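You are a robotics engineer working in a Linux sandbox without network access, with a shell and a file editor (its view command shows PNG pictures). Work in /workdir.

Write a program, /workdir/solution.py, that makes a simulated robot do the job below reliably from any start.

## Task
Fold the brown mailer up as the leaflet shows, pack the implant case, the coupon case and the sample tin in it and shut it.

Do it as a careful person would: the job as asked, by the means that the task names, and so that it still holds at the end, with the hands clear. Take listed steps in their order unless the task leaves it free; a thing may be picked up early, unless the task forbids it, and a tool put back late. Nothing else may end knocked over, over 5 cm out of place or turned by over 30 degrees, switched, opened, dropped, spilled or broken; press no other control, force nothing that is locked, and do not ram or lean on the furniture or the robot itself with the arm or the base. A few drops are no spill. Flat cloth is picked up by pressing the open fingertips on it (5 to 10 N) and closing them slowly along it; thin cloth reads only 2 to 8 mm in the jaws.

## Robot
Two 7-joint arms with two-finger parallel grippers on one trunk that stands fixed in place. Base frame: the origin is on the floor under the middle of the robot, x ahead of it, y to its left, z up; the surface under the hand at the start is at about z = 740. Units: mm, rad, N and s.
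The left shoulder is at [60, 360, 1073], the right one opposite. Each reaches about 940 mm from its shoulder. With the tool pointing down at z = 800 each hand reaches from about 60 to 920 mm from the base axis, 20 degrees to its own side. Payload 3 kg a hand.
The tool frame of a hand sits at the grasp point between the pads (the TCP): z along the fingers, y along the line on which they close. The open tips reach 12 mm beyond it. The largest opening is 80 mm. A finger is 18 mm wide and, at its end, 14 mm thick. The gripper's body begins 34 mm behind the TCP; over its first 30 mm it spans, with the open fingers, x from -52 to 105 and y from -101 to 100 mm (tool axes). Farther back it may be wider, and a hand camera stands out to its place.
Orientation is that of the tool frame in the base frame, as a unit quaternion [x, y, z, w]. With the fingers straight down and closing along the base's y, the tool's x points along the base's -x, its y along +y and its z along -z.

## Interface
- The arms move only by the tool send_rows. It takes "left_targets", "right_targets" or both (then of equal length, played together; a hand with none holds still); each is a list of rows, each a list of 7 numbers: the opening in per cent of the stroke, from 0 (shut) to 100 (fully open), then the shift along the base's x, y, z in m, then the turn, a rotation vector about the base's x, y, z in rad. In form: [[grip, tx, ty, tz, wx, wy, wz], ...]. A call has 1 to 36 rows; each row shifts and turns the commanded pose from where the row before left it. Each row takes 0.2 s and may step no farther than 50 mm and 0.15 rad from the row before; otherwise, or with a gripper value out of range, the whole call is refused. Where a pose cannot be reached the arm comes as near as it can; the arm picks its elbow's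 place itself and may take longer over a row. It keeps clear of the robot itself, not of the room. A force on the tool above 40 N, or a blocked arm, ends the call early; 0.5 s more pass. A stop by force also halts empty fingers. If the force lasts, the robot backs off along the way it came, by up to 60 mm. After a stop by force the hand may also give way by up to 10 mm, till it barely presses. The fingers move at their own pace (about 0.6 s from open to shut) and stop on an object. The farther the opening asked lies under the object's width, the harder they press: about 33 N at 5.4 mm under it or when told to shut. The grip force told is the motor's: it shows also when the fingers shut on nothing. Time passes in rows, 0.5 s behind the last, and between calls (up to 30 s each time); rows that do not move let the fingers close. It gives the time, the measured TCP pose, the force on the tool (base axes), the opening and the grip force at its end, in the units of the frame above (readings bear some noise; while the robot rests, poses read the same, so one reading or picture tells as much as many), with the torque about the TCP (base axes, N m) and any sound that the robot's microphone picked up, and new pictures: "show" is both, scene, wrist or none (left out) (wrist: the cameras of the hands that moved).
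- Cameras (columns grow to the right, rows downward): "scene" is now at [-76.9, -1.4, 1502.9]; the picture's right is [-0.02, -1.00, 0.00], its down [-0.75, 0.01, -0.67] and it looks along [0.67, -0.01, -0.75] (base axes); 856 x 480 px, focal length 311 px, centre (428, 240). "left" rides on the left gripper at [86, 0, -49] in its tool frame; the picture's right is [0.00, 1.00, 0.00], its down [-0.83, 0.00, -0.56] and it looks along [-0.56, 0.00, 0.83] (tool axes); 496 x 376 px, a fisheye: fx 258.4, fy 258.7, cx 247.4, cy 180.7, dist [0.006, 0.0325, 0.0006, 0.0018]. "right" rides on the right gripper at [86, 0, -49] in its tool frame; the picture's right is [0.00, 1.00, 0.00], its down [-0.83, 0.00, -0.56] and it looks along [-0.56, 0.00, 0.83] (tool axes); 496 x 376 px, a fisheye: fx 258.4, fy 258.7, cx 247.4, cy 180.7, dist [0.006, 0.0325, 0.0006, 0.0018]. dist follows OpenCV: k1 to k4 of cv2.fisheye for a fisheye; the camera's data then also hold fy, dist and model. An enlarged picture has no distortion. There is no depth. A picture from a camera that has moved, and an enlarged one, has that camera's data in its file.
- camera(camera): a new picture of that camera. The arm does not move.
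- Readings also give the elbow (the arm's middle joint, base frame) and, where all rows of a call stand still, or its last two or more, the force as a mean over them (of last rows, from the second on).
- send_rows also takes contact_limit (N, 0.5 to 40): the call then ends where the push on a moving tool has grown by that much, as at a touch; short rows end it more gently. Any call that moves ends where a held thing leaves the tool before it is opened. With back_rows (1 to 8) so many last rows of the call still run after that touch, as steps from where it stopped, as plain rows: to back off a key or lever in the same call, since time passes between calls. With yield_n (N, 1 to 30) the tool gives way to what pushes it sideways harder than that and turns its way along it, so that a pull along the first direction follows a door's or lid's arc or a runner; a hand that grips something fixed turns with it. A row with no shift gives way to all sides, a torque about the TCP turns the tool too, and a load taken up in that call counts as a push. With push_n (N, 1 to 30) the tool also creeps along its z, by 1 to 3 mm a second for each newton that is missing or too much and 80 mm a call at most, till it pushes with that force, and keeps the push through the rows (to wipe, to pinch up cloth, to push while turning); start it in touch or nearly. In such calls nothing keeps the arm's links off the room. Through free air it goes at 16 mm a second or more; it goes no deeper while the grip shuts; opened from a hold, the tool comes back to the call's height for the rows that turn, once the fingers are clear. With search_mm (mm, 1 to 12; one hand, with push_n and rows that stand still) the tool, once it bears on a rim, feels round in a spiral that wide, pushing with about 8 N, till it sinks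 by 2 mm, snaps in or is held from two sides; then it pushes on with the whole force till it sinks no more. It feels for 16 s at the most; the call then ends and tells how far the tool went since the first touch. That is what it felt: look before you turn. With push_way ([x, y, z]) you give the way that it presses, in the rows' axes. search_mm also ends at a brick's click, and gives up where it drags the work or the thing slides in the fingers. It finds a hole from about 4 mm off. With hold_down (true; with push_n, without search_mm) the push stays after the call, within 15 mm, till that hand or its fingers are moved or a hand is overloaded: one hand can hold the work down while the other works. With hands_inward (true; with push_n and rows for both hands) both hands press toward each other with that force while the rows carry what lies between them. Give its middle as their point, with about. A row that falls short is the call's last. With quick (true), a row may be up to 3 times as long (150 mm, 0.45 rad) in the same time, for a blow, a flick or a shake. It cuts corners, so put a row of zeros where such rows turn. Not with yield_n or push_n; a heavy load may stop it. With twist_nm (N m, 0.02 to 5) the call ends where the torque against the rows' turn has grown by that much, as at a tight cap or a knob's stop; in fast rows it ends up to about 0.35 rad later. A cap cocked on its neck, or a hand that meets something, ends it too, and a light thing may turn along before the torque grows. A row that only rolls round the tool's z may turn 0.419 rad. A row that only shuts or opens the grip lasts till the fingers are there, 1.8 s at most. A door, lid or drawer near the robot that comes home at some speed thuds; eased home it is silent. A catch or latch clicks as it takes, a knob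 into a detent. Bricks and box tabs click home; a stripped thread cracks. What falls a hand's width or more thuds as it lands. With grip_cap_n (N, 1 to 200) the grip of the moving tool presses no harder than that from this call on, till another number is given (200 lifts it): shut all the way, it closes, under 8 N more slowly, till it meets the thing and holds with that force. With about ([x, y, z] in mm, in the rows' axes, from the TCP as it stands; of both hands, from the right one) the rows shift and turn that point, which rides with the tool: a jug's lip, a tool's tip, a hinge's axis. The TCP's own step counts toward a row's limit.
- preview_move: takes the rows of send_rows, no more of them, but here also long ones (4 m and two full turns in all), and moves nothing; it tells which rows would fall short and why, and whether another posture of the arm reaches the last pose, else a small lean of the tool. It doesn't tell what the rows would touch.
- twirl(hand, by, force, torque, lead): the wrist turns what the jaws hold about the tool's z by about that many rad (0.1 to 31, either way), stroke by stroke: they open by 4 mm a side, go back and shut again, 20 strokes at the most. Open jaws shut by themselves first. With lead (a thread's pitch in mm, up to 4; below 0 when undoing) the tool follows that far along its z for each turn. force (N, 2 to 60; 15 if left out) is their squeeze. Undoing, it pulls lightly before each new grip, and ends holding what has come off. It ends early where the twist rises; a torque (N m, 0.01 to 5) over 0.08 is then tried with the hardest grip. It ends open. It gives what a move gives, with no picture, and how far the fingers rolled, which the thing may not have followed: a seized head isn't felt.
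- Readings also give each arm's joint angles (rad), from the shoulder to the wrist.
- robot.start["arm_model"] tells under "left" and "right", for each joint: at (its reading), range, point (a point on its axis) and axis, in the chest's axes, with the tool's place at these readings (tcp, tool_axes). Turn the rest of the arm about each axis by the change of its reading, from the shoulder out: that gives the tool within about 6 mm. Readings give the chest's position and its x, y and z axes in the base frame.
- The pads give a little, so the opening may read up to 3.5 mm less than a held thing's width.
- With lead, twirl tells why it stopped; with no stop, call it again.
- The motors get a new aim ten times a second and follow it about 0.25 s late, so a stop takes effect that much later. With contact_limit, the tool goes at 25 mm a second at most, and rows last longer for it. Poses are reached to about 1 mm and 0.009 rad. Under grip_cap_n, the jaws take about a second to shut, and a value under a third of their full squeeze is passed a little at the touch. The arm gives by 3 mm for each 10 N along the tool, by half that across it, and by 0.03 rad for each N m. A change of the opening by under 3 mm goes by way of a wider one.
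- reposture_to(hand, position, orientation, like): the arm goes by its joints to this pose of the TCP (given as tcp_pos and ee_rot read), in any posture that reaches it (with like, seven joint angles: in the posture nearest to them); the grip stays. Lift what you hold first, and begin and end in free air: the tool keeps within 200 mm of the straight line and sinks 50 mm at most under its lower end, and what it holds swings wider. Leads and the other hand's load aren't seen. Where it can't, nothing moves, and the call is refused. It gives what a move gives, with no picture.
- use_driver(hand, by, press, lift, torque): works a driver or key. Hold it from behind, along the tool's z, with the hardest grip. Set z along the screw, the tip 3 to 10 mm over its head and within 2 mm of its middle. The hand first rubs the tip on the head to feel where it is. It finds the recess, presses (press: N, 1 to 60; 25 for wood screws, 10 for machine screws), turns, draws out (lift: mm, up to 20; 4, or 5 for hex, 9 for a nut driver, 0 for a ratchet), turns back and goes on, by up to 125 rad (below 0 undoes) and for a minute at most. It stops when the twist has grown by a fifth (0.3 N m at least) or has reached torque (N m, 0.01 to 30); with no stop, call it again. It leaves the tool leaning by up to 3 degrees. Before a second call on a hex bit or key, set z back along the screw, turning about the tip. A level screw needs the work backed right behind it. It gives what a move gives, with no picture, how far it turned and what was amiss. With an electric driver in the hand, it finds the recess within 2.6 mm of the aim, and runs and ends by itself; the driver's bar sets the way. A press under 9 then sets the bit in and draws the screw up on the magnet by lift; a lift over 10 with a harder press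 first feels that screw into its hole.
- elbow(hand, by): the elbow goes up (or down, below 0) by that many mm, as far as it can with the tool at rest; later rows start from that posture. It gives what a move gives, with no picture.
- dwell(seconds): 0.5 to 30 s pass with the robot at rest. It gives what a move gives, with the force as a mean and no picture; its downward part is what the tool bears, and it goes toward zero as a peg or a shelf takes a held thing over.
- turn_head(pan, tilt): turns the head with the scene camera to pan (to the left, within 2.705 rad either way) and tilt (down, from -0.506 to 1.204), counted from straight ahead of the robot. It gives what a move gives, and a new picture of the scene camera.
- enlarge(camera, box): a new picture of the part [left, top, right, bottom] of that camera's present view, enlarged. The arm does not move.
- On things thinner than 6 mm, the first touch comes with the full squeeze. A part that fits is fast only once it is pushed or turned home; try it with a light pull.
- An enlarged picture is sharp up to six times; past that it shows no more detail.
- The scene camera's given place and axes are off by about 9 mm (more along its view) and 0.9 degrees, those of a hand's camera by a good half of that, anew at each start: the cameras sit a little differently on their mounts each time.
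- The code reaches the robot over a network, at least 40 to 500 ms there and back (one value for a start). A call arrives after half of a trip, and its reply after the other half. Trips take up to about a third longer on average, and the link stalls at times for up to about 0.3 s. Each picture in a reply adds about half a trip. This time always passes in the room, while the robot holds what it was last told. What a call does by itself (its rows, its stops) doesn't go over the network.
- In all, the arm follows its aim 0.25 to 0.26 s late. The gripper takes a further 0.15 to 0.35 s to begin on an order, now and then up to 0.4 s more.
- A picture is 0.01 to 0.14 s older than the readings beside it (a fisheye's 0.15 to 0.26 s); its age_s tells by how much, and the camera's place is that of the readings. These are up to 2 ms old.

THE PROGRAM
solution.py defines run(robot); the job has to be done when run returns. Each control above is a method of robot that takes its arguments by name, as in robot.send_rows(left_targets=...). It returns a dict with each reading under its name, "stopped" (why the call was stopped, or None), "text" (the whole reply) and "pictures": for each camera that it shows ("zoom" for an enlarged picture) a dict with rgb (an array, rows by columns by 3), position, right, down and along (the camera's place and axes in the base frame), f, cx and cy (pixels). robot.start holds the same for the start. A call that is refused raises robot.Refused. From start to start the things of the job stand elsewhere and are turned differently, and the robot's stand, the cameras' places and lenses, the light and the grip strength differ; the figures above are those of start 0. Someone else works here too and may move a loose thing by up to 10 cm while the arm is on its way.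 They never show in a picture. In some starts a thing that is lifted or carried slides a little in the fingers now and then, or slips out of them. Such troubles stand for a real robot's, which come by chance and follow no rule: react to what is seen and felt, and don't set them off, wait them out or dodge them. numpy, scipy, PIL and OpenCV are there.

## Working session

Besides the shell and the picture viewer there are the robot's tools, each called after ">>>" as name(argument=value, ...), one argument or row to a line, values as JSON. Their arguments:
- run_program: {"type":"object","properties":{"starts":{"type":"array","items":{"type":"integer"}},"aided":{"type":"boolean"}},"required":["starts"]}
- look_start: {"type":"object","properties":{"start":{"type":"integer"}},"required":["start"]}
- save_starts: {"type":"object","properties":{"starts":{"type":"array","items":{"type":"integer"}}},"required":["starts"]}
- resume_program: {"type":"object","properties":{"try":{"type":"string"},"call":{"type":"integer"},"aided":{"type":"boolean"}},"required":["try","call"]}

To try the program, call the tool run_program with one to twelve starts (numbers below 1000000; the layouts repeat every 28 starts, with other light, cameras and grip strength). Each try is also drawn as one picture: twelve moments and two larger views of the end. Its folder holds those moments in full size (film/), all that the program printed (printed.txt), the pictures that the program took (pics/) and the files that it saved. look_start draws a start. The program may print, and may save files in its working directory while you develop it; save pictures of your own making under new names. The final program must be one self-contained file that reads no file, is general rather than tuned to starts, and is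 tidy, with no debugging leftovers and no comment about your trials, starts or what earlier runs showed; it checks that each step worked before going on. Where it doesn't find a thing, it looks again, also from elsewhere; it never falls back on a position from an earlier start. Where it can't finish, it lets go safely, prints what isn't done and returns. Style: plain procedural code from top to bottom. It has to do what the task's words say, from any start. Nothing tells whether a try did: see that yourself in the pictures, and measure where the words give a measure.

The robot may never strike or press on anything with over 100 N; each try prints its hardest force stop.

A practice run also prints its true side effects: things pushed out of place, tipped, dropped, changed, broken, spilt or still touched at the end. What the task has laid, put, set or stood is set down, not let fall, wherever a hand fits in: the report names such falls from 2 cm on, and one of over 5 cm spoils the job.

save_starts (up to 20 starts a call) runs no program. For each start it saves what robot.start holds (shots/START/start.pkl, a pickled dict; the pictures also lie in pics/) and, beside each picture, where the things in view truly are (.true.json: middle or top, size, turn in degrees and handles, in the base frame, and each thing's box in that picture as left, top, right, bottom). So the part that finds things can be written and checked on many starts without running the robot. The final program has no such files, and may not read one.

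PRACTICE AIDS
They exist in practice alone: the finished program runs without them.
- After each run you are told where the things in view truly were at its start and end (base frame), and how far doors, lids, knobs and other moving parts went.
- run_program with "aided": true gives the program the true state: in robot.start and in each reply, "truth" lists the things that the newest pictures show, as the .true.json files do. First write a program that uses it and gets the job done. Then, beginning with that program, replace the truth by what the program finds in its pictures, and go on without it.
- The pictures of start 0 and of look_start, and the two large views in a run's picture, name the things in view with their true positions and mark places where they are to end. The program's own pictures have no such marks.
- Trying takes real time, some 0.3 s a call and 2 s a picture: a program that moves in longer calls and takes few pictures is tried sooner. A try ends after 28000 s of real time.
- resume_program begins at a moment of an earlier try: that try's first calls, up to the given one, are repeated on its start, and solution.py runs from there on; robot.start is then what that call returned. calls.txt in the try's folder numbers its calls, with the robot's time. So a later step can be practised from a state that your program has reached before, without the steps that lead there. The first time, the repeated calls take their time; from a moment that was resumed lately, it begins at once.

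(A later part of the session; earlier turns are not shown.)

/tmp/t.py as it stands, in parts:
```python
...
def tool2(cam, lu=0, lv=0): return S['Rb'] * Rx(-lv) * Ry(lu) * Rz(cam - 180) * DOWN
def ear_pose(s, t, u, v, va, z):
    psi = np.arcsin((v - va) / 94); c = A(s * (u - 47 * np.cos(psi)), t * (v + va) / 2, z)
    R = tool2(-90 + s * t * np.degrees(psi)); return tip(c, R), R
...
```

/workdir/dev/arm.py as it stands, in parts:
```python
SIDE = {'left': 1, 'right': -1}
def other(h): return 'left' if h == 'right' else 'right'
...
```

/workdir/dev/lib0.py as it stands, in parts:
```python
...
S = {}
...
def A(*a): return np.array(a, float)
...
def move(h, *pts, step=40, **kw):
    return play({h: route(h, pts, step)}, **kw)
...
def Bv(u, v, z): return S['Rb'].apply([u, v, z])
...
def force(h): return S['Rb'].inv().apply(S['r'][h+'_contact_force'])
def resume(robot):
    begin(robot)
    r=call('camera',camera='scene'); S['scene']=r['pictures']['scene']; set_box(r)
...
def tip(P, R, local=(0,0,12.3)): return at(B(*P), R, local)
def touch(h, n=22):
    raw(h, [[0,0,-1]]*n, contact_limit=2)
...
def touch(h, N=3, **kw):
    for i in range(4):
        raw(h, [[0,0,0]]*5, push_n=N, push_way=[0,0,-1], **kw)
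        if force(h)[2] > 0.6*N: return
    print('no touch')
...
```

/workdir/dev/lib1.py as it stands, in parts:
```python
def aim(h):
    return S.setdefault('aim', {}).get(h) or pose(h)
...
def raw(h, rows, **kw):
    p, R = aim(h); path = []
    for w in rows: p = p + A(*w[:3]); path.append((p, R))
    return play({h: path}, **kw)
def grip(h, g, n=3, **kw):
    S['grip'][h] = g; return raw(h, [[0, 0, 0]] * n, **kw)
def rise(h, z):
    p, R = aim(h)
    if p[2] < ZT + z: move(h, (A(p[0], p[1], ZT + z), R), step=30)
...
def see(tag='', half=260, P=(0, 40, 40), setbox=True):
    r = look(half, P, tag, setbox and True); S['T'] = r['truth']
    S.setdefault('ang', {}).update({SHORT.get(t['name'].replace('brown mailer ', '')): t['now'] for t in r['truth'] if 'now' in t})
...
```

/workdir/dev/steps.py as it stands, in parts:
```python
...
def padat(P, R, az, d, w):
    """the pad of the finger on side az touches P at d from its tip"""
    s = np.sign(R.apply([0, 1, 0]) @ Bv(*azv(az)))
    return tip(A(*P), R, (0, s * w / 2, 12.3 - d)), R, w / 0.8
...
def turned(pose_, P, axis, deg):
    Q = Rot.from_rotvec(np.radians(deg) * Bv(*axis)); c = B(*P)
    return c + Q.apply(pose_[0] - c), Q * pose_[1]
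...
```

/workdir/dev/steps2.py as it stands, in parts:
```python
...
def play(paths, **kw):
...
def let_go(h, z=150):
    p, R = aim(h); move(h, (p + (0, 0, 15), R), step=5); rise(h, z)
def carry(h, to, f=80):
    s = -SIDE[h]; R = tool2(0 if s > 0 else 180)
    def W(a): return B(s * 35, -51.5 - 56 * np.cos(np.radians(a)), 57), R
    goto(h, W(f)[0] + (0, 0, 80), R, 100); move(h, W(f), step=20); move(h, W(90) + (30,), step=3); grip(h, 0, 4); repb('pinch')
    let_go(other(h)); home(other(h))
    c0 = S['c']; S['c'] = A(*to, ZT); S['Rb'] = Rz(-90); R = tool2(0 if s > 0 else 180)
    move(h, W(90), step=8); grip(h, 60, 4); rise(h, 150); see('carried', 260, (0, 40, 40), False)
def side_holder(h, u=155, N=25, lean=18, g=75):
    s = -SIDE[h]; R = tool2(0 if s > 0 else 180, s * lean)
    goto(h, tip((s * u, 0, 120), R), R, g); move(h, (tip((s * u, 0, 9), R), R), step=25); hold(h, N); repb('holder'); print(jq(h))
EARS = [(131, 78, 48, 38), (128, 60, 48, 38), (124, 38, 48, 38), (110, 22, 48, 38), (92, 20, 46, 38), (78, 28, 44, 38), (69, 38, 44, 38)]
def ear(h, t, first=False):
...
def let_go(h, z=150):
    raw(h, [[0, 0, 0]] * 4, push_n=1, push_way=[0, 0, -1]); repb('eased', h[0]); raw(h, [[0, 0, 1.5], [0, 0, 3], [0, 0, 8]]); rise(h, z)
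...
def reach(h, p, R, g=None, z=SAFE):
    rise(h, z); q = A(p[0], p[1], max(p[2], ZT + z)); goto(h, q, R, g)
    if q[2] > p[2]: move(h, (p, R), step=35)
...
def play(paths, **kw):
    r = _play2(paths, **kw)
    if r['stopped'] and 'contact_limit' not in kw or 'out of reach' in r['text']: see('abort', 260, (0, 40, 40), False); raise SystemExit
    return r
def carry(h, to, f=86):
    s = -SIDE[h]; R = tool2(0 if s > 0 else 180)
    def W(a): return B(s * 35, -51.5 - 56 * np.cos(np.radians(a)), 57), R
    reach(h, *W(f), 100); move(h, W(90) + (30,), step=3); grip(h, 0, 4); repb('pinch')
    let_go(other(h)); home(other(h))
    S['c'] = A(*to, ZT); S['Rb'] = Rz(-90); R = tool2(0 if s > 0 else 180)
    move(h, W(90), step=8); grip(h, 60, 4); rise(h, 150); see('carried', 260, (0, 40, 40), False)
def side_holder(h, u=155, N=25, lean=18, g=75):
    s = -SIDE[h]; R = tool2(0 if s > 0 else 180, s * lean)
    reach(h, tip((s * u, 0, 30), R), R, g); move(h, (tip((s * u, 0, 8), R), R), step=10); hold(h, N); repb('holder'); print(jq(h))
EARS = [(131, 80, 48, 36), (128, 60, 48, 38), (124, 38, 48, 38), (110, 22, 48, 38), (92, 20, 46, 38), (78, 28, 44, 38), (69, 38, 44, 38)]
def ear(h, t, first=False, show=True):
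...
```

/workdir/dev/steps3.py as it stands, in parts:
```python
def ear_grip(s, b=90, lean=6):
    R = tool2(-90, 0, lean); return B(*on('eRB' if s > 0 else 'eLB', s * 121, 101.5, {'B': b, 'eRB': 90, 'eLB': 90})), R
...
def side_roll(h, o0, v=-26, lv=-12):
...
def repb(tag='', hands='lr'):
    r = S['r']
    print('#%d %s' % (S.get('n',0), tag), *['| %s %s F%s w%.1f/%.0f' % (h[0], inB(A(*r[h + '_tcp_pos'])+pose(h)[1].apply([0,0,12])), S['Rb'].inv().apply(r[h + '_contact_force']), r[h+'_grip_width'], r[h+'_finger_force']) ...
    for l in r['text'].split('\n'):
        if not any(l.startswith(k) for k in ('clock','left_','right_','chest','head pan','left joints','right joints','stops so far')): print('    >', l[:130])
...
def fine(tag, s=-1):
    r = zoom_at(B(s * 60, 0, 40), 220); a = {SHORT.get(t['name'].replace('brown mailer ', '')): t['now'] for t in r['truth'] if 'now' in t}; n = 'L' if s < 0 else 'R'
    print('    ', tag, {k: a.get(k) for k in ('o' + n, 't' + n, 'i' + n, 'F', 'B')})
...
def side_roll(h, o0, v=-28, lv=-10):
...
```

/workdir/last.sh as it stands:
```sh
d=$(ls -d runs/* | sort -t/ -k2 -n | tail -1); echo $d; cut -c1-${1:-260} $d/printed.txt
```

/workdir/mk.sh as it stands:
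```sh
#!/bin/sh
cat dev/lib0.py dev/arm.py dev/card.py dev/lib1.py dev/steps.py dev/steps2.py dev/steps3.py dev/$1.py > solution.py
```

```bash
cd /workdir
cat >> dev/steps3.py <<'EOF'
def front_jaws(h, u, v0, v1, z=38, ask=None):
    s = -SIDE[h]; R = tool2(0 if s > 0 else 180)
    return tip((s * u, (v0 + v1) / 2, z), R), R, (v1 - v0 if ask is None else ask) / 0.8
def ear_flat(h, u=62):
    W = lambda *a, **k: front_jaws(h, *a, **k)
    move(h, W(122, -82, -28, 130), step=25); move(h, W(122, -82, -28), step=20); move(h, W(u, -82, -28), step=6)
    play({h: [W(u, -55 - k * 27, -48 + k * 20) for k in (0.8, 0.6, 0.4, 0.2, 0.1)] + [W(u, -53, -46, ask=0)] * 4}); repb('flat', h[0])
def ear_free(h, u=62):
    W = lambda *a, **k: front_jaws(h, *a, **k)
    play({h: [W(u, -53.5, v) for v in (-44, -44, -40, -32, -24, -16, -8, 0, 8, 8)]})
    move(h, W(u, -62, 8), W(u, -62, 8, 130), step=20); see('free', 200, (0, 0, 40), False)
def pinch_front(h, u=62):
    W = lambda *a, **k: front_jaws(h, *a, **k)
    move(h, W(u + 60, -80, -25, 130), W(u, -80, -25, 130), W(u, -80, -25), step=25); play({h: [W(u, -53, -50, ask=w) for w in (40, 20, 0, 0, 0, 0)]}); repb('front pinched')
def side_lift(h):
    s = -SIDE[h]; g = other(h); p0 = aim(g); az = 0 if s > 0 else 180
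    roll = lambda a: turned(p0, (-s * 93.5, 0, 0), (0, -s, 0), a)
    def E(o, r=145): t = np.radians(o); return A(s * (93.5 + r * np.cos(t)), 0, 1.5 + r * np.sin(t))
    def P(o, r, d=22, w=80): return padat(E(o, r), tool2(-90, s * 15 * min(1, (90 - o) / 40)), az, d, w)
    p, R, _ = P(16, 165); move(h, (p + (0, 0, 110), R, 100), step=30)
    play({g: [roll(a) for a in (2, 4, 6, 8, 10)]}); repb('rolled'); see('', 300, (0, 0, 40), False)
    move(h, (p, R), step=20); move(h, P(18, 152), P(20, 146), step=4)
    play({h: [P(o, 145) for o in np.linspace(22, 40, 8)], g: [roll(a) for a in np.linspace(9, 0, 8)]}); repb('40'); see('', 300, (0, 0, 40), False)
    play({h: [P(o, 143, 22, w) for o, w in zip(np.linspace(44, 85, 10), np.linspace(76, 30, 10))]}); repb('85'); see('', 300, (0, 0, 40), False)
    play({h: [P(o, 143, 22, 30) for o in np.linspace(80, 36, 7)]}); raw(h, [[0, 0, 20]] * 3); see('free', 300, (0, 0, 40), False)
EOF
cat > dev/e46.py <<'EOF'
def run(robot):
    resume(robot); S['grip']={'left':60,'right':75}
    carry('left',(490,20)); side_holder('right',180,20,5); see('', 260, (0, 40, 40), True)
    ear('left',1,True,False); ear('left',-1,False,False); ear_flat('left'); ear_free('left')
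    side_holder('left',180,20,5); let_go('right'); see('', 260, (0, 40, 40), True)
    ear('right',1,True,False); ear('right',-1,False,False); ear_flat('right')
    let_go('left', 130); see('', 260, (0, 40, 40), True); side_lift('left')
    ear_free('right'); R = tool2(-90); move('right', (tip((220, 0, 150), R), R)); pinch_front('left'); see('', 260, (0, 40, 40), True); side_lift('right')
    see('', 260, (0, 40, 40), True)
EOF
./mk.sh e46
```

```text
(no output)
```

>>> resume_program(
  try="061_start13",
  call=93,
  aided=true,
)

```text
start 13: the program ran to its end; ended at 270 s after 70 calls; force stops 0; side effects: lab box right front ear is still touched; lab box left inner is still touched; picture: runs/077_start13/film.png
truly, at the start (base frame, mm): brown mailer middle [507.0, 42.0, 741.0], turned -115.0 degrees; implant case middle [521.0, 401.0, 749.0], turned -108.0 degrees; brown mailer inside top [511.0, 40.0, 743.0], turned -115.0 degrees; coupon case middle [466.0, -266.0, 748.0], turned -75.0 degrees; sample tin middle [633.0, -331.0, 749.0], turned -96.0 degrees; brown mailer left wall top middle [577.0, 193.0, 741.0], turned to -0.0 degrees (shut 90.0, open 0.0); brown mailer left inner wall middle [592.0, 226.0, 741.0], turned to -0.0 degrees (shut 90.0, open 0.0); brown mailer left outer wall middle [561.0, 158.0, 741.0], turned to -0.0 degrees (shut 90.0, open 0.0); brown mailer left back ear middle [631.0, 109.0, 741.0], turned to 0.0 degrees (shut 90.0, open 0.0); brown mailer left front ear middle [478.0, 180.0, 741.0], turned to -0.0 degrees (shut 90.0, open 0.0); brown mailer left lid wing middle [706.0, 68.0, 741.0], turned to 0.0 degrees (shut 90.0, open 0.0); brown mailer right lid wing middle [616.0, -127.0,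 741.0], turned to 0.0 degrees (shut 90.0, open 0.0); brown mailer back wall middle [585.0, 6.0, 741.0], turned to -0.0 degrees (shut 90.0, open 0.0); brown mailer front wall middle [429.0, 78.0, 741.0], turned to 0.0 degrees (shut 90.0, open 0.0); brown mailer lid middle [662.0, -30.0, 741.0], turned to -0.0 degrees (shut 90.0, open 0.0); brown mailer right back ear middle [536.0, -96.0, 741.0], turned to 0.0 degrees (shut 90.0, open 0.0)
truly, at the end (base frame, mm): brown mailer middle [491.0, 20.0, 742.0], turned -90.0 degrees; implant case middle [521.0, 401.0, 749.0], turned -108.0 degrees; brown mailer inside top [495.0, 20.0, 744.0], turned -90.0 degrees; coupon case middle [466.0, -266.0, 748.0], turned -75.0 degrees; sample tin middle [633.0, -331.0, 749.0], turned -96.0 degrees; brown mailer left wall top middle [490.0, 186.0, 741.0], turned to -0.7 degrees (shut 90.0, open 0.0); brown mailer left inner wall middle [490.0, 223.0, 741.0], turned to 0.7 degrees (shut 90.0, open 0.0); brown mailer front wall middle [429.0, 20.0, 775.0], turned to 72.3 degrees (shut 90.0, open 0.0); brown mailer right front ear middle [444.0, -52.0, 779.0], turned to 140.8 degrees (shut 90.0, open 0.0); brown mailer left outer wall middle [490.0, 148.0, 741.0], turned to 0.5 degrees (shut 90.0, open 0.0); brown mailer left back ear middle [543.0, 118.0, 781.0], turned to 71.5 degrees (shut 90.0, open 0.0); brown mailer left front ear middle [451.0, 109.0, 780.0], turned to 93.7 degrees (shut 90.0, open 0.0); brown mailer right back ear middle [544.0, -77.0, 783.0], turned to 70.7 degrees (shut 90.0, open 0.0); brown mailer back wall middle [562.0, 21.0, 771.0], turned to 55.8 degrees (shut 90.0, open 0.0); brown mailer right outer wall middle [492.0, -108.0, 744.0], turned to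 0.2 degrees (shut 90.0, open 0.0); brown mailer right wall top middle [492.0, -146.0, 744.0], turned to -0.5 degrees (shut 90.0, open 0.0)
truly, parts that move: brown mailer left wall top turns from 90 (shut) to 0 (open) degrees: -0 at the start, -0.7 to -0 on the way, -0.7 at the end; brown mailer left inner wall turns from 90 (shut) to 0 (open) degrees: -0 at the start, -0 to 0.8 on the way, 0.7 at the end; brown mailer left outer wall turns from 90 (shut) to 0 (open) degrees: -0 at the start, -0 to 0.6 on the way, 0.5 at the end; brown mailer left back ear turns from 90 (shut) to 0 (open) degrees: 0 at the start, -2.4 to 141.8 on the way, 71.5 at the end; brown mailer left front ear turns from 90 (shut) to 0 (open) degrees: -0 at the start, -28.6 to 172 on the way, 93.7 at the end; brown mailer left lid wing turns from 90 (shut) to 0 (open) degrees: 0 at the start, -1.8 to 0.2 on the way, -0.5 at the end; brown mailer right lid wing turns from 90 (shut) to 0 (open) degrees: 0 at the start, 0 to 0 on the way, 0 at the end; brown mailer back wall turns from 90 (shut) to 0 (open) degrees: -0 at the start, -2 to 137.1 on the way, 55.8 at the end
#7 pinch | l [-35.4 -51.6  45.6] F[-1.   0.2  1.4] w2.7/42 | r [154.6   0.5   5.2] F[ 0.6 -0.2 25.7] w59.9/0
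#8 eased | r [154.9   0.2   5.9] F[-0.1 -0.2  2.3] w60.0/1
    carried #16 ang: F=86 eLF=-11 B=58 eRF=-11 eLB=-1 Lid=-50 eRB=-1 box [1. 1. 2.] yaw -90 tilt 0
#22 holder | l [-34.1 -53.  139.2] F[-0.  -0.3 -0.6] w48.5/0 | r [180.4   0.4   3.7] F[ 2.4 -7.3 21.8] w59.5/0
[0.4, 0.5, 0.1, 2.4, 0.3, 0.2, -1.4]
     #23 ang: eRF=-11 eRB=-1 F=86 eLF=-11 B=58 eLB=-1 box [1. 1. 2.] yaw -90 tilt 0
#29 over | l [-20.9  39.7  38.2] F[-0.1  0.1  0.6] w80.0/0
     #30 ang: tR=-1 iR=1 B=55 eLB=141 eRF=-11 F=86 eRB=-1 Lid=-50 box [0. 0. 1.] yaw -90 tilt 0
    free #33 ang: tR=-1 iR=1 eRF=-11 eRB=-1 eLB=72 eLF=-11 B=55 F=86 box [0. 0. 2.] yaw -90 tilt 0
[-0.3, 0.4, 0.8, 2.3, -0.5, 0.7, 1.0]
#35 over | l [-21.7 -40.4  37.5] F[-1.   1.5 -0.1] w80.0/0
     #36 ang: tR=-1 iR=1 F=70 eLF=151 eRF=-11 eRB=-1 B=55 eLB=72 box [0. 0. 2.] yaw -90 tilt 0
    free #39 ang: tR=-1 iR=1 eRF=-11 eRB=-1 eLF=77 eLB=72 F=71 B=55 box [0. 0. 2.] yaw -90 tilt 0
[-0.5, 0.3, 1.0, 2.4, -0.5, 0.6, 0.8]
#43 flat | l [-61.4 -49.9  37. ] F[-0.  -1.   0.7] w8.0/25
    free #46 ang: iR=1 eRF=-10 eRB=-1 eLF=94 F=86 eLB=72 B=55 box [-1.  0.  2.] yaw -90 tilt 0
#53 holder | l [-180.6    1.5    3.4] F[-0.9 -4.7 19.7] w60.7/0 | r [178.7   1.    3.5] F[-0.5 -3.2 19.4] w59.6/0
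[0.9, 0.5, -0.4, 2.4, 1.0, 0.3, -2.0]
#54 eased | r [178.9  -0.6   3.9] F[0.1 0.9 3. ] w59.7/1
     #57 ang: eLF=94 eLB=72 eRF=-10 eRB=-1 box [-1.  0.  2.] yaw -90 tilt 0
#63 over | r [22.8 40.1 37.6] F[ 1.9 -0.5  1.1] w79.8/1
     #64 ang: tL=-1 iL=1 B=56 eRB=139 F=86 eLB=72 eLF=94 Lid=-50 box [0. 0. 2.] yaw -90 tilt 0
    free #67 ang: tL=-1 iL=1 eLB=72 eLF=94 eRB=71 eRF=-10 B=56 F=86 box [0. 0. 2.] yaw -90 tilt 0
[-0.2, 0.4, 0.8, 2.2, -0.5, 0.7, 1.0]
#69 TROUBLE | l [-179.5    2.1    3.4] F[-0.  -3.7 19.5] w60.7/0 | r [ 27.7 -38.   38.8] F[1.4 0.2 0.2] w79.8/1
    > right hand out of reach, approached as far as the arm can: row 20 (row 20: the arm would meet the other arm; short by 6.0 mm and 0
    abort #70 ang: tL=-1 iL=1 F=72 eRF=141 eLB=72 eLF=94 eRB=71 B=56 box [0. 0. 2.] yaw -90 tilt 1
```

```bash
cd /workdir; ./last.sh 150 | head -28
```

```text
runs/077_start13
#7 pinch | l [-35.4 -51.6  45.6] F[-1.   0.2  1.4] w2.7/42 | r [154.6   0.5   5.2] F[ 0.6 -0.2 25.7] w59.9/0
#8 eased | r [154.9   0.2   5.9] F[-0.1 -0.2  2.3] w60.0/1
    carried #16 ang: F=86 eLF=-11 B=58 eRF=-11 eLB=-1 Lid=-50 eRB=-1 box [1. 1. 2.] yaw -90 tilt 0
#22 holder | l [-34.1 -53.  139.2] F[-0.  -0.3 -0.6] w48.5/0 | r [180.4   0.4   3.7] F[ 2.4 -7.3 21.8] w59.5/0
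[0.4, 0.5, 0.1, 2.4, 0.3, 0.2, -1.4]
     #23 ang: eRF=-11 eRB=-1 F=86 eLF=-11 B=58 eLB=-1 box [1. 1. 2.] yaw -90 tilt 0
#29 over | l [-20.9  39.7  38.2] F[-0.1  0.1  0.6] w80.0/0
     #30 ang: tR=-1 iR=1 B=55 eLB=141 eRF=-11 F=86 eRB=-1 Lid=-50 box [0. 0. 1.] yaw -90 tilt 0
    free #33 ang: tR=-1 iR=1 eRF=-11 eRB=-1 eLB=72 eLF=-11 B=55 F=86 box [0. 0. 2.] yaw -90 tilt 0
[-0.3, 0.4, 0.8, 2.3, -0.5, 0.7, 1.0]
#35 over | l [-21.7 -40.4  37.5] F[-1.   1.5 -0.1] w80.0/0
     #36 ang: tR=-1 iR=1 F=70 eLF=151 eRF=-11 eRB=-1 B=55 eLB=72 box [0. 0. 2.] yaw -90 tilt 0
    free #39 ang: tR=-1 iR=1 eRF=-11 eRB=-1 eLF=77 eLB=72 F=71 B=55 box [0. 0. 2.] yaw -90 tilt 0
[-0.5, 0.3, 1.0, 2.4, -0.5, 0.6, 0.8]
#43 flat | l [-61.4 -49.9  37. ] F[-0.  -1.   0.7] w8.0/25
    free #46 ang: iR=1 eRF=-10 eRB=-1 eLF=94 F=86 eLB=72 B=55 box [-1.  0.  2.] yaw -90 tilt 0
#53 holder | l [-180.6    1.5    3.4] F[-0.9 -4.7 19.7] w60.7/0 | r [178.7   1.    3.5] F[-0.5 -3.2 19.4] w59.6/0
[0.9, 0.5, -0.4, 2.4, 1.0, 0.3, -2.0]
#54 eased | r [178.9  -0.6   3.9] F[0.1 0.9 3. ] w59.7/1
     #57 ang: eLF=94 eLB=72 eRF=-10 eRB=-1 box [-1.  0.  2.] yaw -90 tilt 0
#63 over | r [22.8 40.1 37.6] F[ 1.9 -0.5  1.1] w79.8/1
     #64 ang: tL=-1 iL=1 B=56 eRB=139 F=86 eLB=72 eLF=94 Lid=-50 box [0. 0. 2.] yaw -90 tilt 0
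    free #67 ang: tL=-1 iL=1 eLB=72 eLF=94 eRB=71 eRF=-10 B=56 F=86 box [0. 0. 2.] yaw -90 tilt 0
[-0.2, 0.4, 0.8, 2.2, -0.5, 0.7, 1.0]
#69 TROUBLE | l [-179.5    2.1    3.4] F[-0.  -3.7 19.5] w60.7/0 | r [ 27.7 -38.   38.8] F[1.4 0.2 0.2] w79.8/1
    > right hand out of reach, approached as far as the arm can: row 20 (row 20: the arm would meet the other arm; short by 6.0 mm and 0
    abort #70 ang: tL=-1 iL=1 F=72 eRF=141 eLB=72 eLF=94 eRB=71 B=56 box [0. 0. 2.] yaw -90 tilt 1
```

```bash
cd /workdir; cat >> dev/steps3.py <<'EOF'
def ear(h, t, first=False, show=False):
    s = -SIDE[h]; W = lambda p, dz=0: ear_pose(s, t, *p[:3], p[3] + dz)
    start = [(162, 101, 39, 50), (162, 101, 66, 34), (134, 101, 66, 34)] if t > 0 else [(131, 104, 39, 36)]
    if first: reach(h, *W(start[0], 80), 100)
    move(h, W(start[0], 80), W(start[0]), step=20)
    move(h, *[W(p) for p in start[1:] + (EARS if t > 0 else EARS[:-1])], step=6); repb('over', h[0]); see('', 200, (0, 0, 40), False)
    move(h, W((84, 24, 38, 40)), W((104, 16, 34, 44)), W((124, 20, 30, 50)), step=10); move(h, W((124, 20, 30, 126)), step=20)
EOF
sed -i "s/(490,20)/(490,0)/; s/180,20,5/195,20,6/g" dev/e46.py; ./mk.sh e46
```

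```text
(no output)
```

>>> resume_program(
  try="061_start13",
  call=93,
  aided=true,
)

```text
start 13: the program ran to its end; ended at 336 s after 109 calls; force stops 0; side effects: lab box front is still touched; picture: runs/078_start13/film.png
truly, at the start (base frame, mm): brown mailer middle [507.0, 42.0, 741.0], turned -115.0 degrees; implant case middle [521.0, 401.0, 749.0], turned -108.0 degrees; brown mailer inside top [511.0, 40.0, 743.0], turned -115.0 degrees; coupon case middle [466.0, -266.0, 748.0], turned -75.0 degrees; sample tin middle [633.0, -331.0, 749.0], turned -96.0 degrees; brown mailer left wall top middle [577.0, 193.0, 741.0], turned to -0.0 degrees (shut 90.0, open 0.0); brown mailer left inner wall middle [592.0, 226.0, 741.0], turned to -0.0 degrees (shut 90.0, open 0.0); brown mailer left outer wall middle [561.0, 158.0, 741.0], turned to -0.0 degrees (shut 90.0, open 0.0); brown mailer left back ear middle [631.0, 109.0, 741.0], turned to 0.0 degrees (shut 90.0, open 0.0); brown mailer left front ear middle [478.0, 180.0, 741.0], turned to -0.0 degrees (shut 90.0, open 0.0); brown mailer left lid wing middle [706.0, 68.0, 741.0], turned to 0.0 degrees (shut 90.0, open 0.0); brown mailer right lid wing middle [616.0, -127.0, 741.0], turned to 0.0 degrees (shut 90.0, open 0.0); brown mailer back wall middle [585.0, 6.0, 741.0], turned to -0.0 degrees (shut 90.0, open 0.0); brown mailer front wall middle [429.0, 78.0, 741.0], turned to 0.0 degrees (shut 90.0, open 0.0); brown mailer lid middle [662.0, -30.0, 741.0], turned to -0.0 degrees (shut 90.0, open 0.0); brown mailer right back ear middle [536.0, -96.0, 741.0], turned to 0.0 degrees (shut 90.0, open 0.0)
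truly, at the end (base frame, mm): brown mailer middle [492.0, 7.0, 743.0], turned -89.0 degrees; implant case middle [521.0, 401.0, 749.0], turned -108.0 degrees; brown mailer inside top [496.0, 7.0, 744.0], turned -89.0 degrees; coupon case middle [468.0, -274.0, 748.0], turned -83.0 degrees; sample tin middle [633.0, -331.0, 749.0], turned -96.0 degrees; brown mailer left front ear middle [461.0, 95.0, 777.0], turned to 93.4 degrees (shut 90.0, open 0.0); brown mailer front wall middle [440.0, 6.0, 779.0], turned to 88.3 degrees (shut 90.0, open 0.0); brown mailer right inner wall middle [496.0, -174.0, 809.0], turned to 1.3 degrees (shut 90.0, open 0.0); brown mailer left outer wall middle [490.0, 129.0, 762.0], turned to 34.2 degrees (shut 90.0, open 0.0); brown mailer right wall top middle [495.0, -145.0, 786.0], turned to 1.3 degrees (shut 90.0, open 0.0); brown mailer left wall top middle [490.0, 160.0, 784.0], turned to 1.1 degrees (shut 90.0, open 0.0); brown mailer left back ear middle [543.0, 105.0, 781.0], turned to 70.7 degrees (shut 90.0, open 0.0); brown mailer right outer wall middle [494.0, -114.0, 764.0], turned to 36.2 degrees (shut 90.0, open 0.0); brown mailer back wall middle [563.0, 8.0, 770.0], turned to 55.8 degrees (shut 90.0, open 0.0); brown mailer left inner wall middle [490.0, 190.0, 806.0], turned to 1.2 degrees (shut 90.0, open 0.0); brown mailer right front ear middle [464.0, -78.0, 778.0], turned to 103.5 degrees (shut 90.0, open 0.0)
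truly, parts that move: brown mailer left wall top turns from 90 (shut) to 0 (open) degrees: -0 at the start, -0.5 to 7.8 on the way, 1.1 at the end; brown mailer left inner wall turns from 90 (shut) to 0 (open) degrees: -0 at the start, -0 to 7 on the way, 1.2 at the end; brown mailer left outer wall turns from 90 (shut) to 0 (open) degrees: -0 at the start, -2.7 to 79.3 on the way, 34.2 at the end; brown mailer left back ear turns from 90 (shut) to 0 (open) degrees: 0 at the start, -1.2 to 139.7 on the way, 70.7 at the end; brown mailer left front ear turns from 90 (shut) to 0 (open) degrees: -0 at the start, -10.6 to 172 on the way, 93.4 at the end; brown mailer left lid wing turns from 90 (shut) to 0 (open) degrees: 0 at the start, -0.5 to 0 on the way, -0.4 at the end; brown mailer right lid wing turns from 90 (shut) to 0 (open) degrees: 0 at the start, 0 to 0 on the way, -0 at the end; brown mailer back wall turns from 90 (shut) to 0 (open) degrees: -0 at the start, -0 to 63.2 on the way, 55.8 at the end
eLB=71 eRF=-10 eRB=-1 box [0. 1. 2.] yaw -90 tilt 0
#61 over | r [21.8 40.8 37.8] F[ 0.1 -0.6  0.3] w79.7/0
     #62 ang: B=55 eRB=141 F=86 Lid=-50 eLB=71 eLF=94 eRF=-10 box [0. 0. 1.] yaw -90 tilt 0
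#66 over | r [ 33.  -35.5  38.5] F[1.8 1.1 0.9] w79.8/1
     #67 ang: F=74 eRF=126 eRB=73 B=55 eLB=71 eLF=94 Lid=-50 box [0. 0. 2.] yaw -90 tilt 0
#73 flat | r [ 62.3 -49.4  37.8] F[ 0.1 -0.7 -0.1] w7.7/27
#74 eased | l [-195.     0.7    4.1] F[ 0.1 -0.4  0.3] w60.4/0
     #77 ang: eRF=172 F=90 eRB=73 B=55 eLB=71 oL=-1 eLF=94 box [-1. -1.  2.] yaw -89 tilt 0
#79 rolled | l [-208.1   -0.8  147.1] F[ 0.7 -0.7  0.3] w80.2/0 | r [ 70.7 -48.8  43.7] F[-0.2 -0.1  0.1] w7.6/26
     #80 ang: eRF=172 F=90 oR=9 eRB=73 B=55 eLF=94 eLB=71 box [ 3.  -0.1 19. ] yaw -89 tilt 10
#83 40 | l [-161.3    1.1   84. ] F[-0.9 -0.9 -0.3] w80.2/0 | r [ 62.9 -48.6  38.4] F[ 0.8 -0.6  1.1] w7.5/26
     #84 ang: eRF=172 iL=7 tL=8 F=90 oL=32 oR=1 eLB=71 eLF=94 eRB=73 B=55 box [0. 0. 2.] yaw -88 tilt 0
#85 85 | l [-89.8   0.7 122.6] F[0.3 0.3 0.2] w29.7/1 | r [ 63.7 -48.9  37.9] F[0.6 0.2 0. ] w7.5/26
     #86 ang: eRF=172 iL=6 tL=7 F=90 oR=1 oL=79 eLF=94 eLB=83 eRB=73 B=55 box [ 1. -1.  2.] yaw -88 tilt 0
    free #89 ang: eRF=172 F=90 iL=1 tL=1 eRB=73 B=55 oL=36 eLB=71 eLF=94 box [-0. -1.  2.] yaw -88 tilt 0
    free #92 ang: iL=1 tL=1 eRF=104 F=86 eRB=73 oL=34 eLB=71 eLF=94 B=56 box [-7.9  3.1  1. ] yaw -89 tilt 0
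#95 front pinched | l [-62.9 -52.   37.5] F[1.5 0.1 0.4] w2.5/42 | r [221.   -1.3 147.8] F[ 0.6 -0.1 -0.1] w70.5/0
     #96 ang: eLF=94 F=90 oL=34 tL=1 eLB=71 B=55 iL=1 eRF=104 eRB=73 box [-7.  -0.9  2. ] yaw -89 tilt 0
#98 rolled | l [-63.6 -49.8  45.4] F[0.3 0.4 0. ] w2.5/42 | r [209.4   0.3 145.4] F[ 0.8  0.9 -0.4] w80.0/0
     #99 ang: eLF=93 F=89 oL=34 tL=1 eLB=71 B=56 iL=1 eRF=104 box [-2.  2. 19.] yaw -89 tilt 10
#102 40 | l [-54.7 -50.2  40.8] F[-0.  -0.3 -0.2] w2.5/42 | r [160.1  -1.   83. ] F[ 0.2 -0.5  0.2] w80.0/0
     #103 ang: iR=7 eLF=93 tR=8 F=88 oR=32 oL=34 eRF=104 eRB=73 tL=1 eLB=71 B=56 iL=1 box [1. 1. 4.] yaw -89 tilt 2
#104 85 | l [-54.6 -50.1  40.9] F[0.3 0.1 1. ] w2.5/42 | r [ 92.    0.1 122.8] F[ 0.6 -0.2  0.1] w29.4/1
     #105 ang: iR=6 eLF=93 F=88 tR=6 oL=34 oR=80 eRF=104 eRB=83 tL=1 eLB=71 B=56 box [1. 2. 3.] yaw -89 tilt 2
    free #108 ang: eLF=93 F=88 iR=1 oL=34 tR=1 tL=1 eLB=71 oR=36 B=56 iL=1 eRF=104 box [1. 2. 3.] yaw -89 tilt 2
     #109 ang: eLF=93 F=88 iR=1 oL=34 tR=1 tL=1 eLB=71 oR=36 B=56 iL=1 eRF=104 eRB=73 box [1. 2. 3.] yaw -89 tilt 2
```

```bash
cd /workdir; cat >> dev/steps3.py <<'EOF'
def pinch_ear(h, b0, b1=90):
    s = -SIDE[h]; L = lambda b: 6 + 90 - b; p, R = ear_grip(s, b0, L(b0)); o = Bv(s * 6, 0, 0)
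    move(h, (p + o + Bv(s * 60, 0, 90), R, 60), (p + o + (0, 0, 75), R), step=25); move(h, (p + o, R), step=15); move(h, (p, R, 20), step=3); grip(h, 0, 4); repb('ear pinched'); see('', 220, (0, 0, 40), False)
    play({h: [ear_grip(s, b, L(b)) for b in np.linspace(b0, b1, 12)]}); repb('90'); see('', 220, (0, 0, 40), False)
def latch(h, v=-31, lv=-6):
    s = -SIDE[h]; R = tool2(-90, 0, lv)
    def K(z, w, ask=None): return tip((s * (95.2 - w / 2), v, z), R), R, (ask or w) / 0.8
    play({h: [K(36, w) for w in (22, 22, 19, 16, 13, 11)] + [K(36, 9, 7)] * 4}); repb('squeezed'); fine('', s)
    for z in (30, 26, 22, 19):
        play({h: [K(z, 9, 7)] * 3}); repb('z%d' % z); fine('', s)
        if force(h)[2] > 22: break
    play({h: [K(30, 9, 7)] * 2})
def hold_wall(h, v=20, lv=6):
    s = -SIDE[h]; R = tool2(-90, 0, lv)
    move(h, (tip((s * 90, v, 100), R), R, 45), (tip((s * 90, v, 42), R), R), step=20); grip(h, 0, 4); repb('wall held'); see('', 220, (0, 0, 40), False)
EOF
cat > dev/e47.py <<'EOF'
def run(robot):
    resume(robot); S['grip']={'left':0,'right':37.5}
    pinch_ear('right', 56)
    grip('left', 60, 3); move('left', front_jaws('left', 62, -76, -28, 120), front_jaws('left', 200, -76, -28, 150), step=25)
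    touch('right', 12, hold_down=True); see('held', 220, (0, 0, 40), True)
    side_roll('left', 39); latch('left')
    grip('left', 45, 3); rise('left', 110); move('left', (aim('left')[0] + Bv(-60, 0, 20), None))
    grip('right', 30, 3); see('open', 220, (0, 0, 40), False); rise('right', 140); R = tool2(-90); move('right', (tip((220, 0, 150), R), R)); see('free', 220, (0, 0, 40), True)
    hold_wall('left'); touch('left', 6, hold_down=True); see('held', 220, (0, 0, 40), True)
    side_roll('right', 40); latch('right')
    grip('right', 45, 3); rise('right', 110); move('right', (aim('right')[0] + Bv(120, 0, 60), None))
    grip('left', 45, 3); rise('left', 110); move('left', (aim('left')[0] + Bv(-120, 0, 60), None)); see('free', 220, (0, 0, 40), True)
EOF
./mk.sh e47
```

```text
(no output)
```

>>> resume_program(
  try="078_start13",
  call=202,
  aided=true,
)

```text
start 13: the program ran to its end; ended at 405 s after 45 calls; force stops 0; side effects: lab box left back ear is still touched; lab box right inner is still touched; picture: runs/079_start13/film.png
truly, at the start (base frame, mm): brown mailer middle [507.0, 42.0, 741.0], turned -115.0 degrees; implant case middle [521.0, 401.0, 749.0], turned -108.0 degrees; brown mailer inside top [511.0, 40.0, 743.0], turned -115.0 degrees; coupon case middle [466.0, -266.0, 748.0], turned -75.0 degrees; sample tin middle [633.0, -331.0, 749.0], turned -96.0 degrees; brown mailer left wall top middle [577.0, 193.0, 741.0], turned to -0.0 degrees (shut 90.0, open 0.0); brown mailer left inner wall middle [592.0, 226.0, 741.0], turned to -0.0 degrees (shut 90.0, open 0.0); brown mailer left outer wall middle [561.0, 158.0, 741.0], turned to -0.0 degrees (shut 90.0, open 0.0); brown mailer left back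 ear middle [631.0, 109.0, 741.0], turned to 0.0 degrees (shut 90.0, open 0.0); brown mailer left front ear middle [478.0, 180.0, 741.0], turned to -0.0 degrees (shut 90.0, open 0.0); brown mailer left lid wing middle [706.0, 68.0, 741.0], turned to 0.0 degrees (shut 90.0, open 0.0); brown mailer right lid wing middle [616.0, -127.0, 741.0], turned to 0.0 degrees (shut 90.0, open 0.0); brown mailer back wall middle [585.0, 6.0, 741.0], turned to -0.0 degrees (shut 90.0, open 0.0); brown mailer front wall middle [429.0, 78.0, 741.0], turned to 0.0 degrees (shut 90.0, open 0.0); brown mailer lid middle [662.0, -30.0, 741.0], turned to -0.0 degrees (shut 90.0, open 0.0); brown mailer right back ear middle [536.0, -96.0, 741.0], turned to 0.0 degrees (shut 90.0, open 0.0)
truly, at the end (base frame, mm): brown mailer middle [496.0, 10.0, 742.0], turned -92.0 degrees; implant case middle [521.0, 401.0, 749.0], turned -108.0 degrees; brown mailer inside top [500.0, 10.0, 743.0], turned -92.0 degrees; coupon case middle [468.0, -275.0, 748.0], turned -83.0 degrees; sample tin middle [633.0, -331.0, 749.0], turned -96.0 degrees; brown mailer left back ear middle [546.0, 98.0, 781.0], turned to 90.6 degrees (shut 90.0, open 0.0); brown mailer right inner wall middle [492.0, -85.0, 851.0], turned to 5.2 degrees (shut 90.0, open 0.0); brown mailer left outer wall middle [501.0, 134.0, 756.0], turned to 24.7 degrees (shut 90.0, open 0.0); brown mailer left front ear middle [469.0, 100.0, 776.0], turned to 91.6 degrees (shut 90.0, open 0.0); brown mailer left wall top middle [502.0, 169.0, 772.0], turned to 1.0 degrees (shut 90.0, open 0.0); brown mailer right wall top middle [492.0, -89.0, 814.0], turned to 5.8 degrees (shut 90.0, open 0.0); brown mailer back wall middle [563.0,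 7.0, 773.0], turned to 63.4 degrees (shut 90.0, open 0.0); brown mailer left inner wall middle [504.0, 202.0, 788.0], turned to 1.0 degrees (shut 90.0, open 0.0); brown mailer left lid wing middle [631.0, 112.0, 814.0], turned to -0.4 degrees (shut 90.0, open 0.0); brown mailer right outer wall middle [492.0, -86.0, 776.0], turned to 85.2 degrees (shut 90.0, open 0.0); brown mailer right front ear middle [461.0, -74.0, 776.0], turned to 103.2 degrees (shut 90.0, open 0.0)
truly, parts that move: brown mailer left wall top turns from 90 (shut) to 0 (open) degrees: -0 at the start, -0.5 to 7.5 on the way, 1 at the end; brown mailer left inner wall turns from 90 (shut) to 0 (open) degrees: -0 at the start, -0 to 6.7 on the way, 1 at the end; brown mailer left outer wall turns from 90 (shut) to 0 (open) degrees: -0 at the start, -2 to 79.3 on the way, 24.7 at the end; brown mailer left back ear turns from 90 (shut) to 0 (open) degrees: 0 at the start, -1.2 to 141 on the way, 90.6 at the end; brown mailer left front ear turns from 90 (shut) to 0 (open) degrees: -0 at the start, -10.6 to 172 on the way, 91.6 at the end; brown mailer left lid wing turns from 90 (shut) to 0 (open) degrees: 0 at the start, -0.5 to 0 on the way, -0.4 at the end; brown mailer right lid wing turns from 90 (shut) to 0 (open) degrees: 0 at the start, 0 to 0 on the way, -0 at the end; brown mailer back wall turns from 90 (shut) to 0 (open) degrees: -0 at the start, -0 to 88.6 on the way, 63.4 at the end
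B=89 eLF=93 F=88 oR=36 tR=1 eRF=103 oL=34 B=56 iR=1 tL=1 eLB=72 box [ 1. -0.  3.] yaw -89 tilt 2
#7 90 | l [-54.3 -50.6  39.6] F[ 2.8  2.3 -1.5] w2.7/42 | r [90.9 19.3 41.6] F[-2.5 -1.9  0.3] w2.4/42
     #8 ang: eRB=90 eLF=93 oR=36 eRF=103 F=89 tR=1 iR=1 eLB=70 B=88 oL=14 tL=1 box [0. 1. 3.] yaw -89 tilt 1
    held #12 ang: eRB=89 oR=35 eRF=103 tR=1 iR=1 B=88 F=86 Lid=-50 iL=1 tL=1 box [0.1 3.  2. ] yaw -90 tilt 0
#14 90 | l [-74.4 -28.1  73.1] F[ 0.   0.7 -0.3] w45.6/0 | r [90.7 18.8 40.4] F[ 1.8 -1.9 12.1] w2.4/42
      {'oL': 13.9, 'tL': 1.1, 'iL': None, 'F': 86.1, 'B': 88.5}
#16 70 | l [-84.  -28.3  33.9] F[-0.1  0.8 -0.6] w24.4/0 | r [90.6 18.8 40.4] F[ 0.5 -1.2 11.7] w2.4/42
      {'oL': 13.9, 'tL': 1.1, 'iL': None, 'F': 86.1, 'B': 88.6}
#19 squeezed | l [-90.8 -30.2  37.3] F[ 0.4 -0.7 -0.1] w6.9/0 | r [91.4 18.8 40.7] F[ 0.2 -0.9  3.7] w2.4/42
      {'oL': 15.5, 'tL': 1.0, 'iL': None, 'F': 86.0, 'B': 88.1}
#21 z30 | l [-90.8 -31.   30.4] F[ 0.5 -0.4  0.2] w6.9/0 | r [91.4 18.8 40.7] F[ 1.  -0.5  4.2] w2.4/42
      {'oL': 15.5, 'tL': 1.0, 'iL': None, 'F': 86.0, 'B': 88.1}
#23 z26 | l [-90.7 -31.3  25.9] F[-0.4  0.3  0. ] w6.9/0 | r [91.4 18.8 40.7] F[ 0.3 -0.5  4.7] w2.5/42
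      {'oL': 15.5, 'tL': 1.0, 'iL': None, 'F': 86.0, 'B': 88.1}
#25 z22 | l [-90.6 -30.5  23.4] F[-1.4 -0.5  3.4] w6.9/0 | r [91.4 18.8 40.7] F[0.  0.3 3.9] w2.5/42
      {'oL': 15.6, 'tL': 1.0, 'iL': None, 'F': 85.7, 'B': 88.1}
#27 z19 | l [-90.4 -30.   23.5] F[-2.8 -1.1  8.8] w6.9/0 | r [91.4 18.8 40.7] F[ 0.7 -0.7  2.2] w2.5/42
      {'oL': 15.6, 'tL': 1.0, 'iL': None, 'F': 86.5, 'B': 88.1}
    open #34 ang: eRB=76 oR=35 eRF=103 tR=1 iR=1 iL=1 tL=1 B=66 eLF=92 F=86 box [0. 1. 1.] yaw -91 tilt 0
    free #37 ang: iL=1 tL=1 iR=1 eLF=92 oL=24 eLB=72 tR=1 oR=34 F=86 eRB=73 box [-1.  0.  1.] yaw -92 tilt 0
#39 wall held | l [-90.5  23.2  40.6] F[0.9 0.2 0.2] w2.5/42 | r [220.1   5.3 152.8] F[0.2 0.1 0.8] w23.4/0
     #40 ang: eLB=90 oL=25 eLF=92 tL=1 B=63 iL=1 iR=1 F=86 tR=1 Lid=-50 box [-0.1  3.   1. ] yaw -91 tilt 0
    held #42 ang: eLB=90 oL=25 eLF=92 tL=1 B=63 iL=1 iR=1 F=86 tR=1 Lid=-50 box [-0.1  3.   2. ] yaw -91 tilt 0
#44 TROUBLE | l [-89.6  22.6  40.2] F[-1.6 -0.   7.4] w2.5/41 | r [130.7 -29.1 126.8] F[ 0.1 -0.9  0.7] w45.2/0
    > right hand out of reach, approached as far as the arm can: row 17 (row 17: the arm would meet the other arm; short by 7.0 mm and 0
    abort #45 ang: eLB=91 iR=5 oL=25 eLF=92 tL=1 tR=6 B=63 iL=1 oR=85 eRF=103 box [-1. -1.  2.] yaw -92 tilt 0
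```

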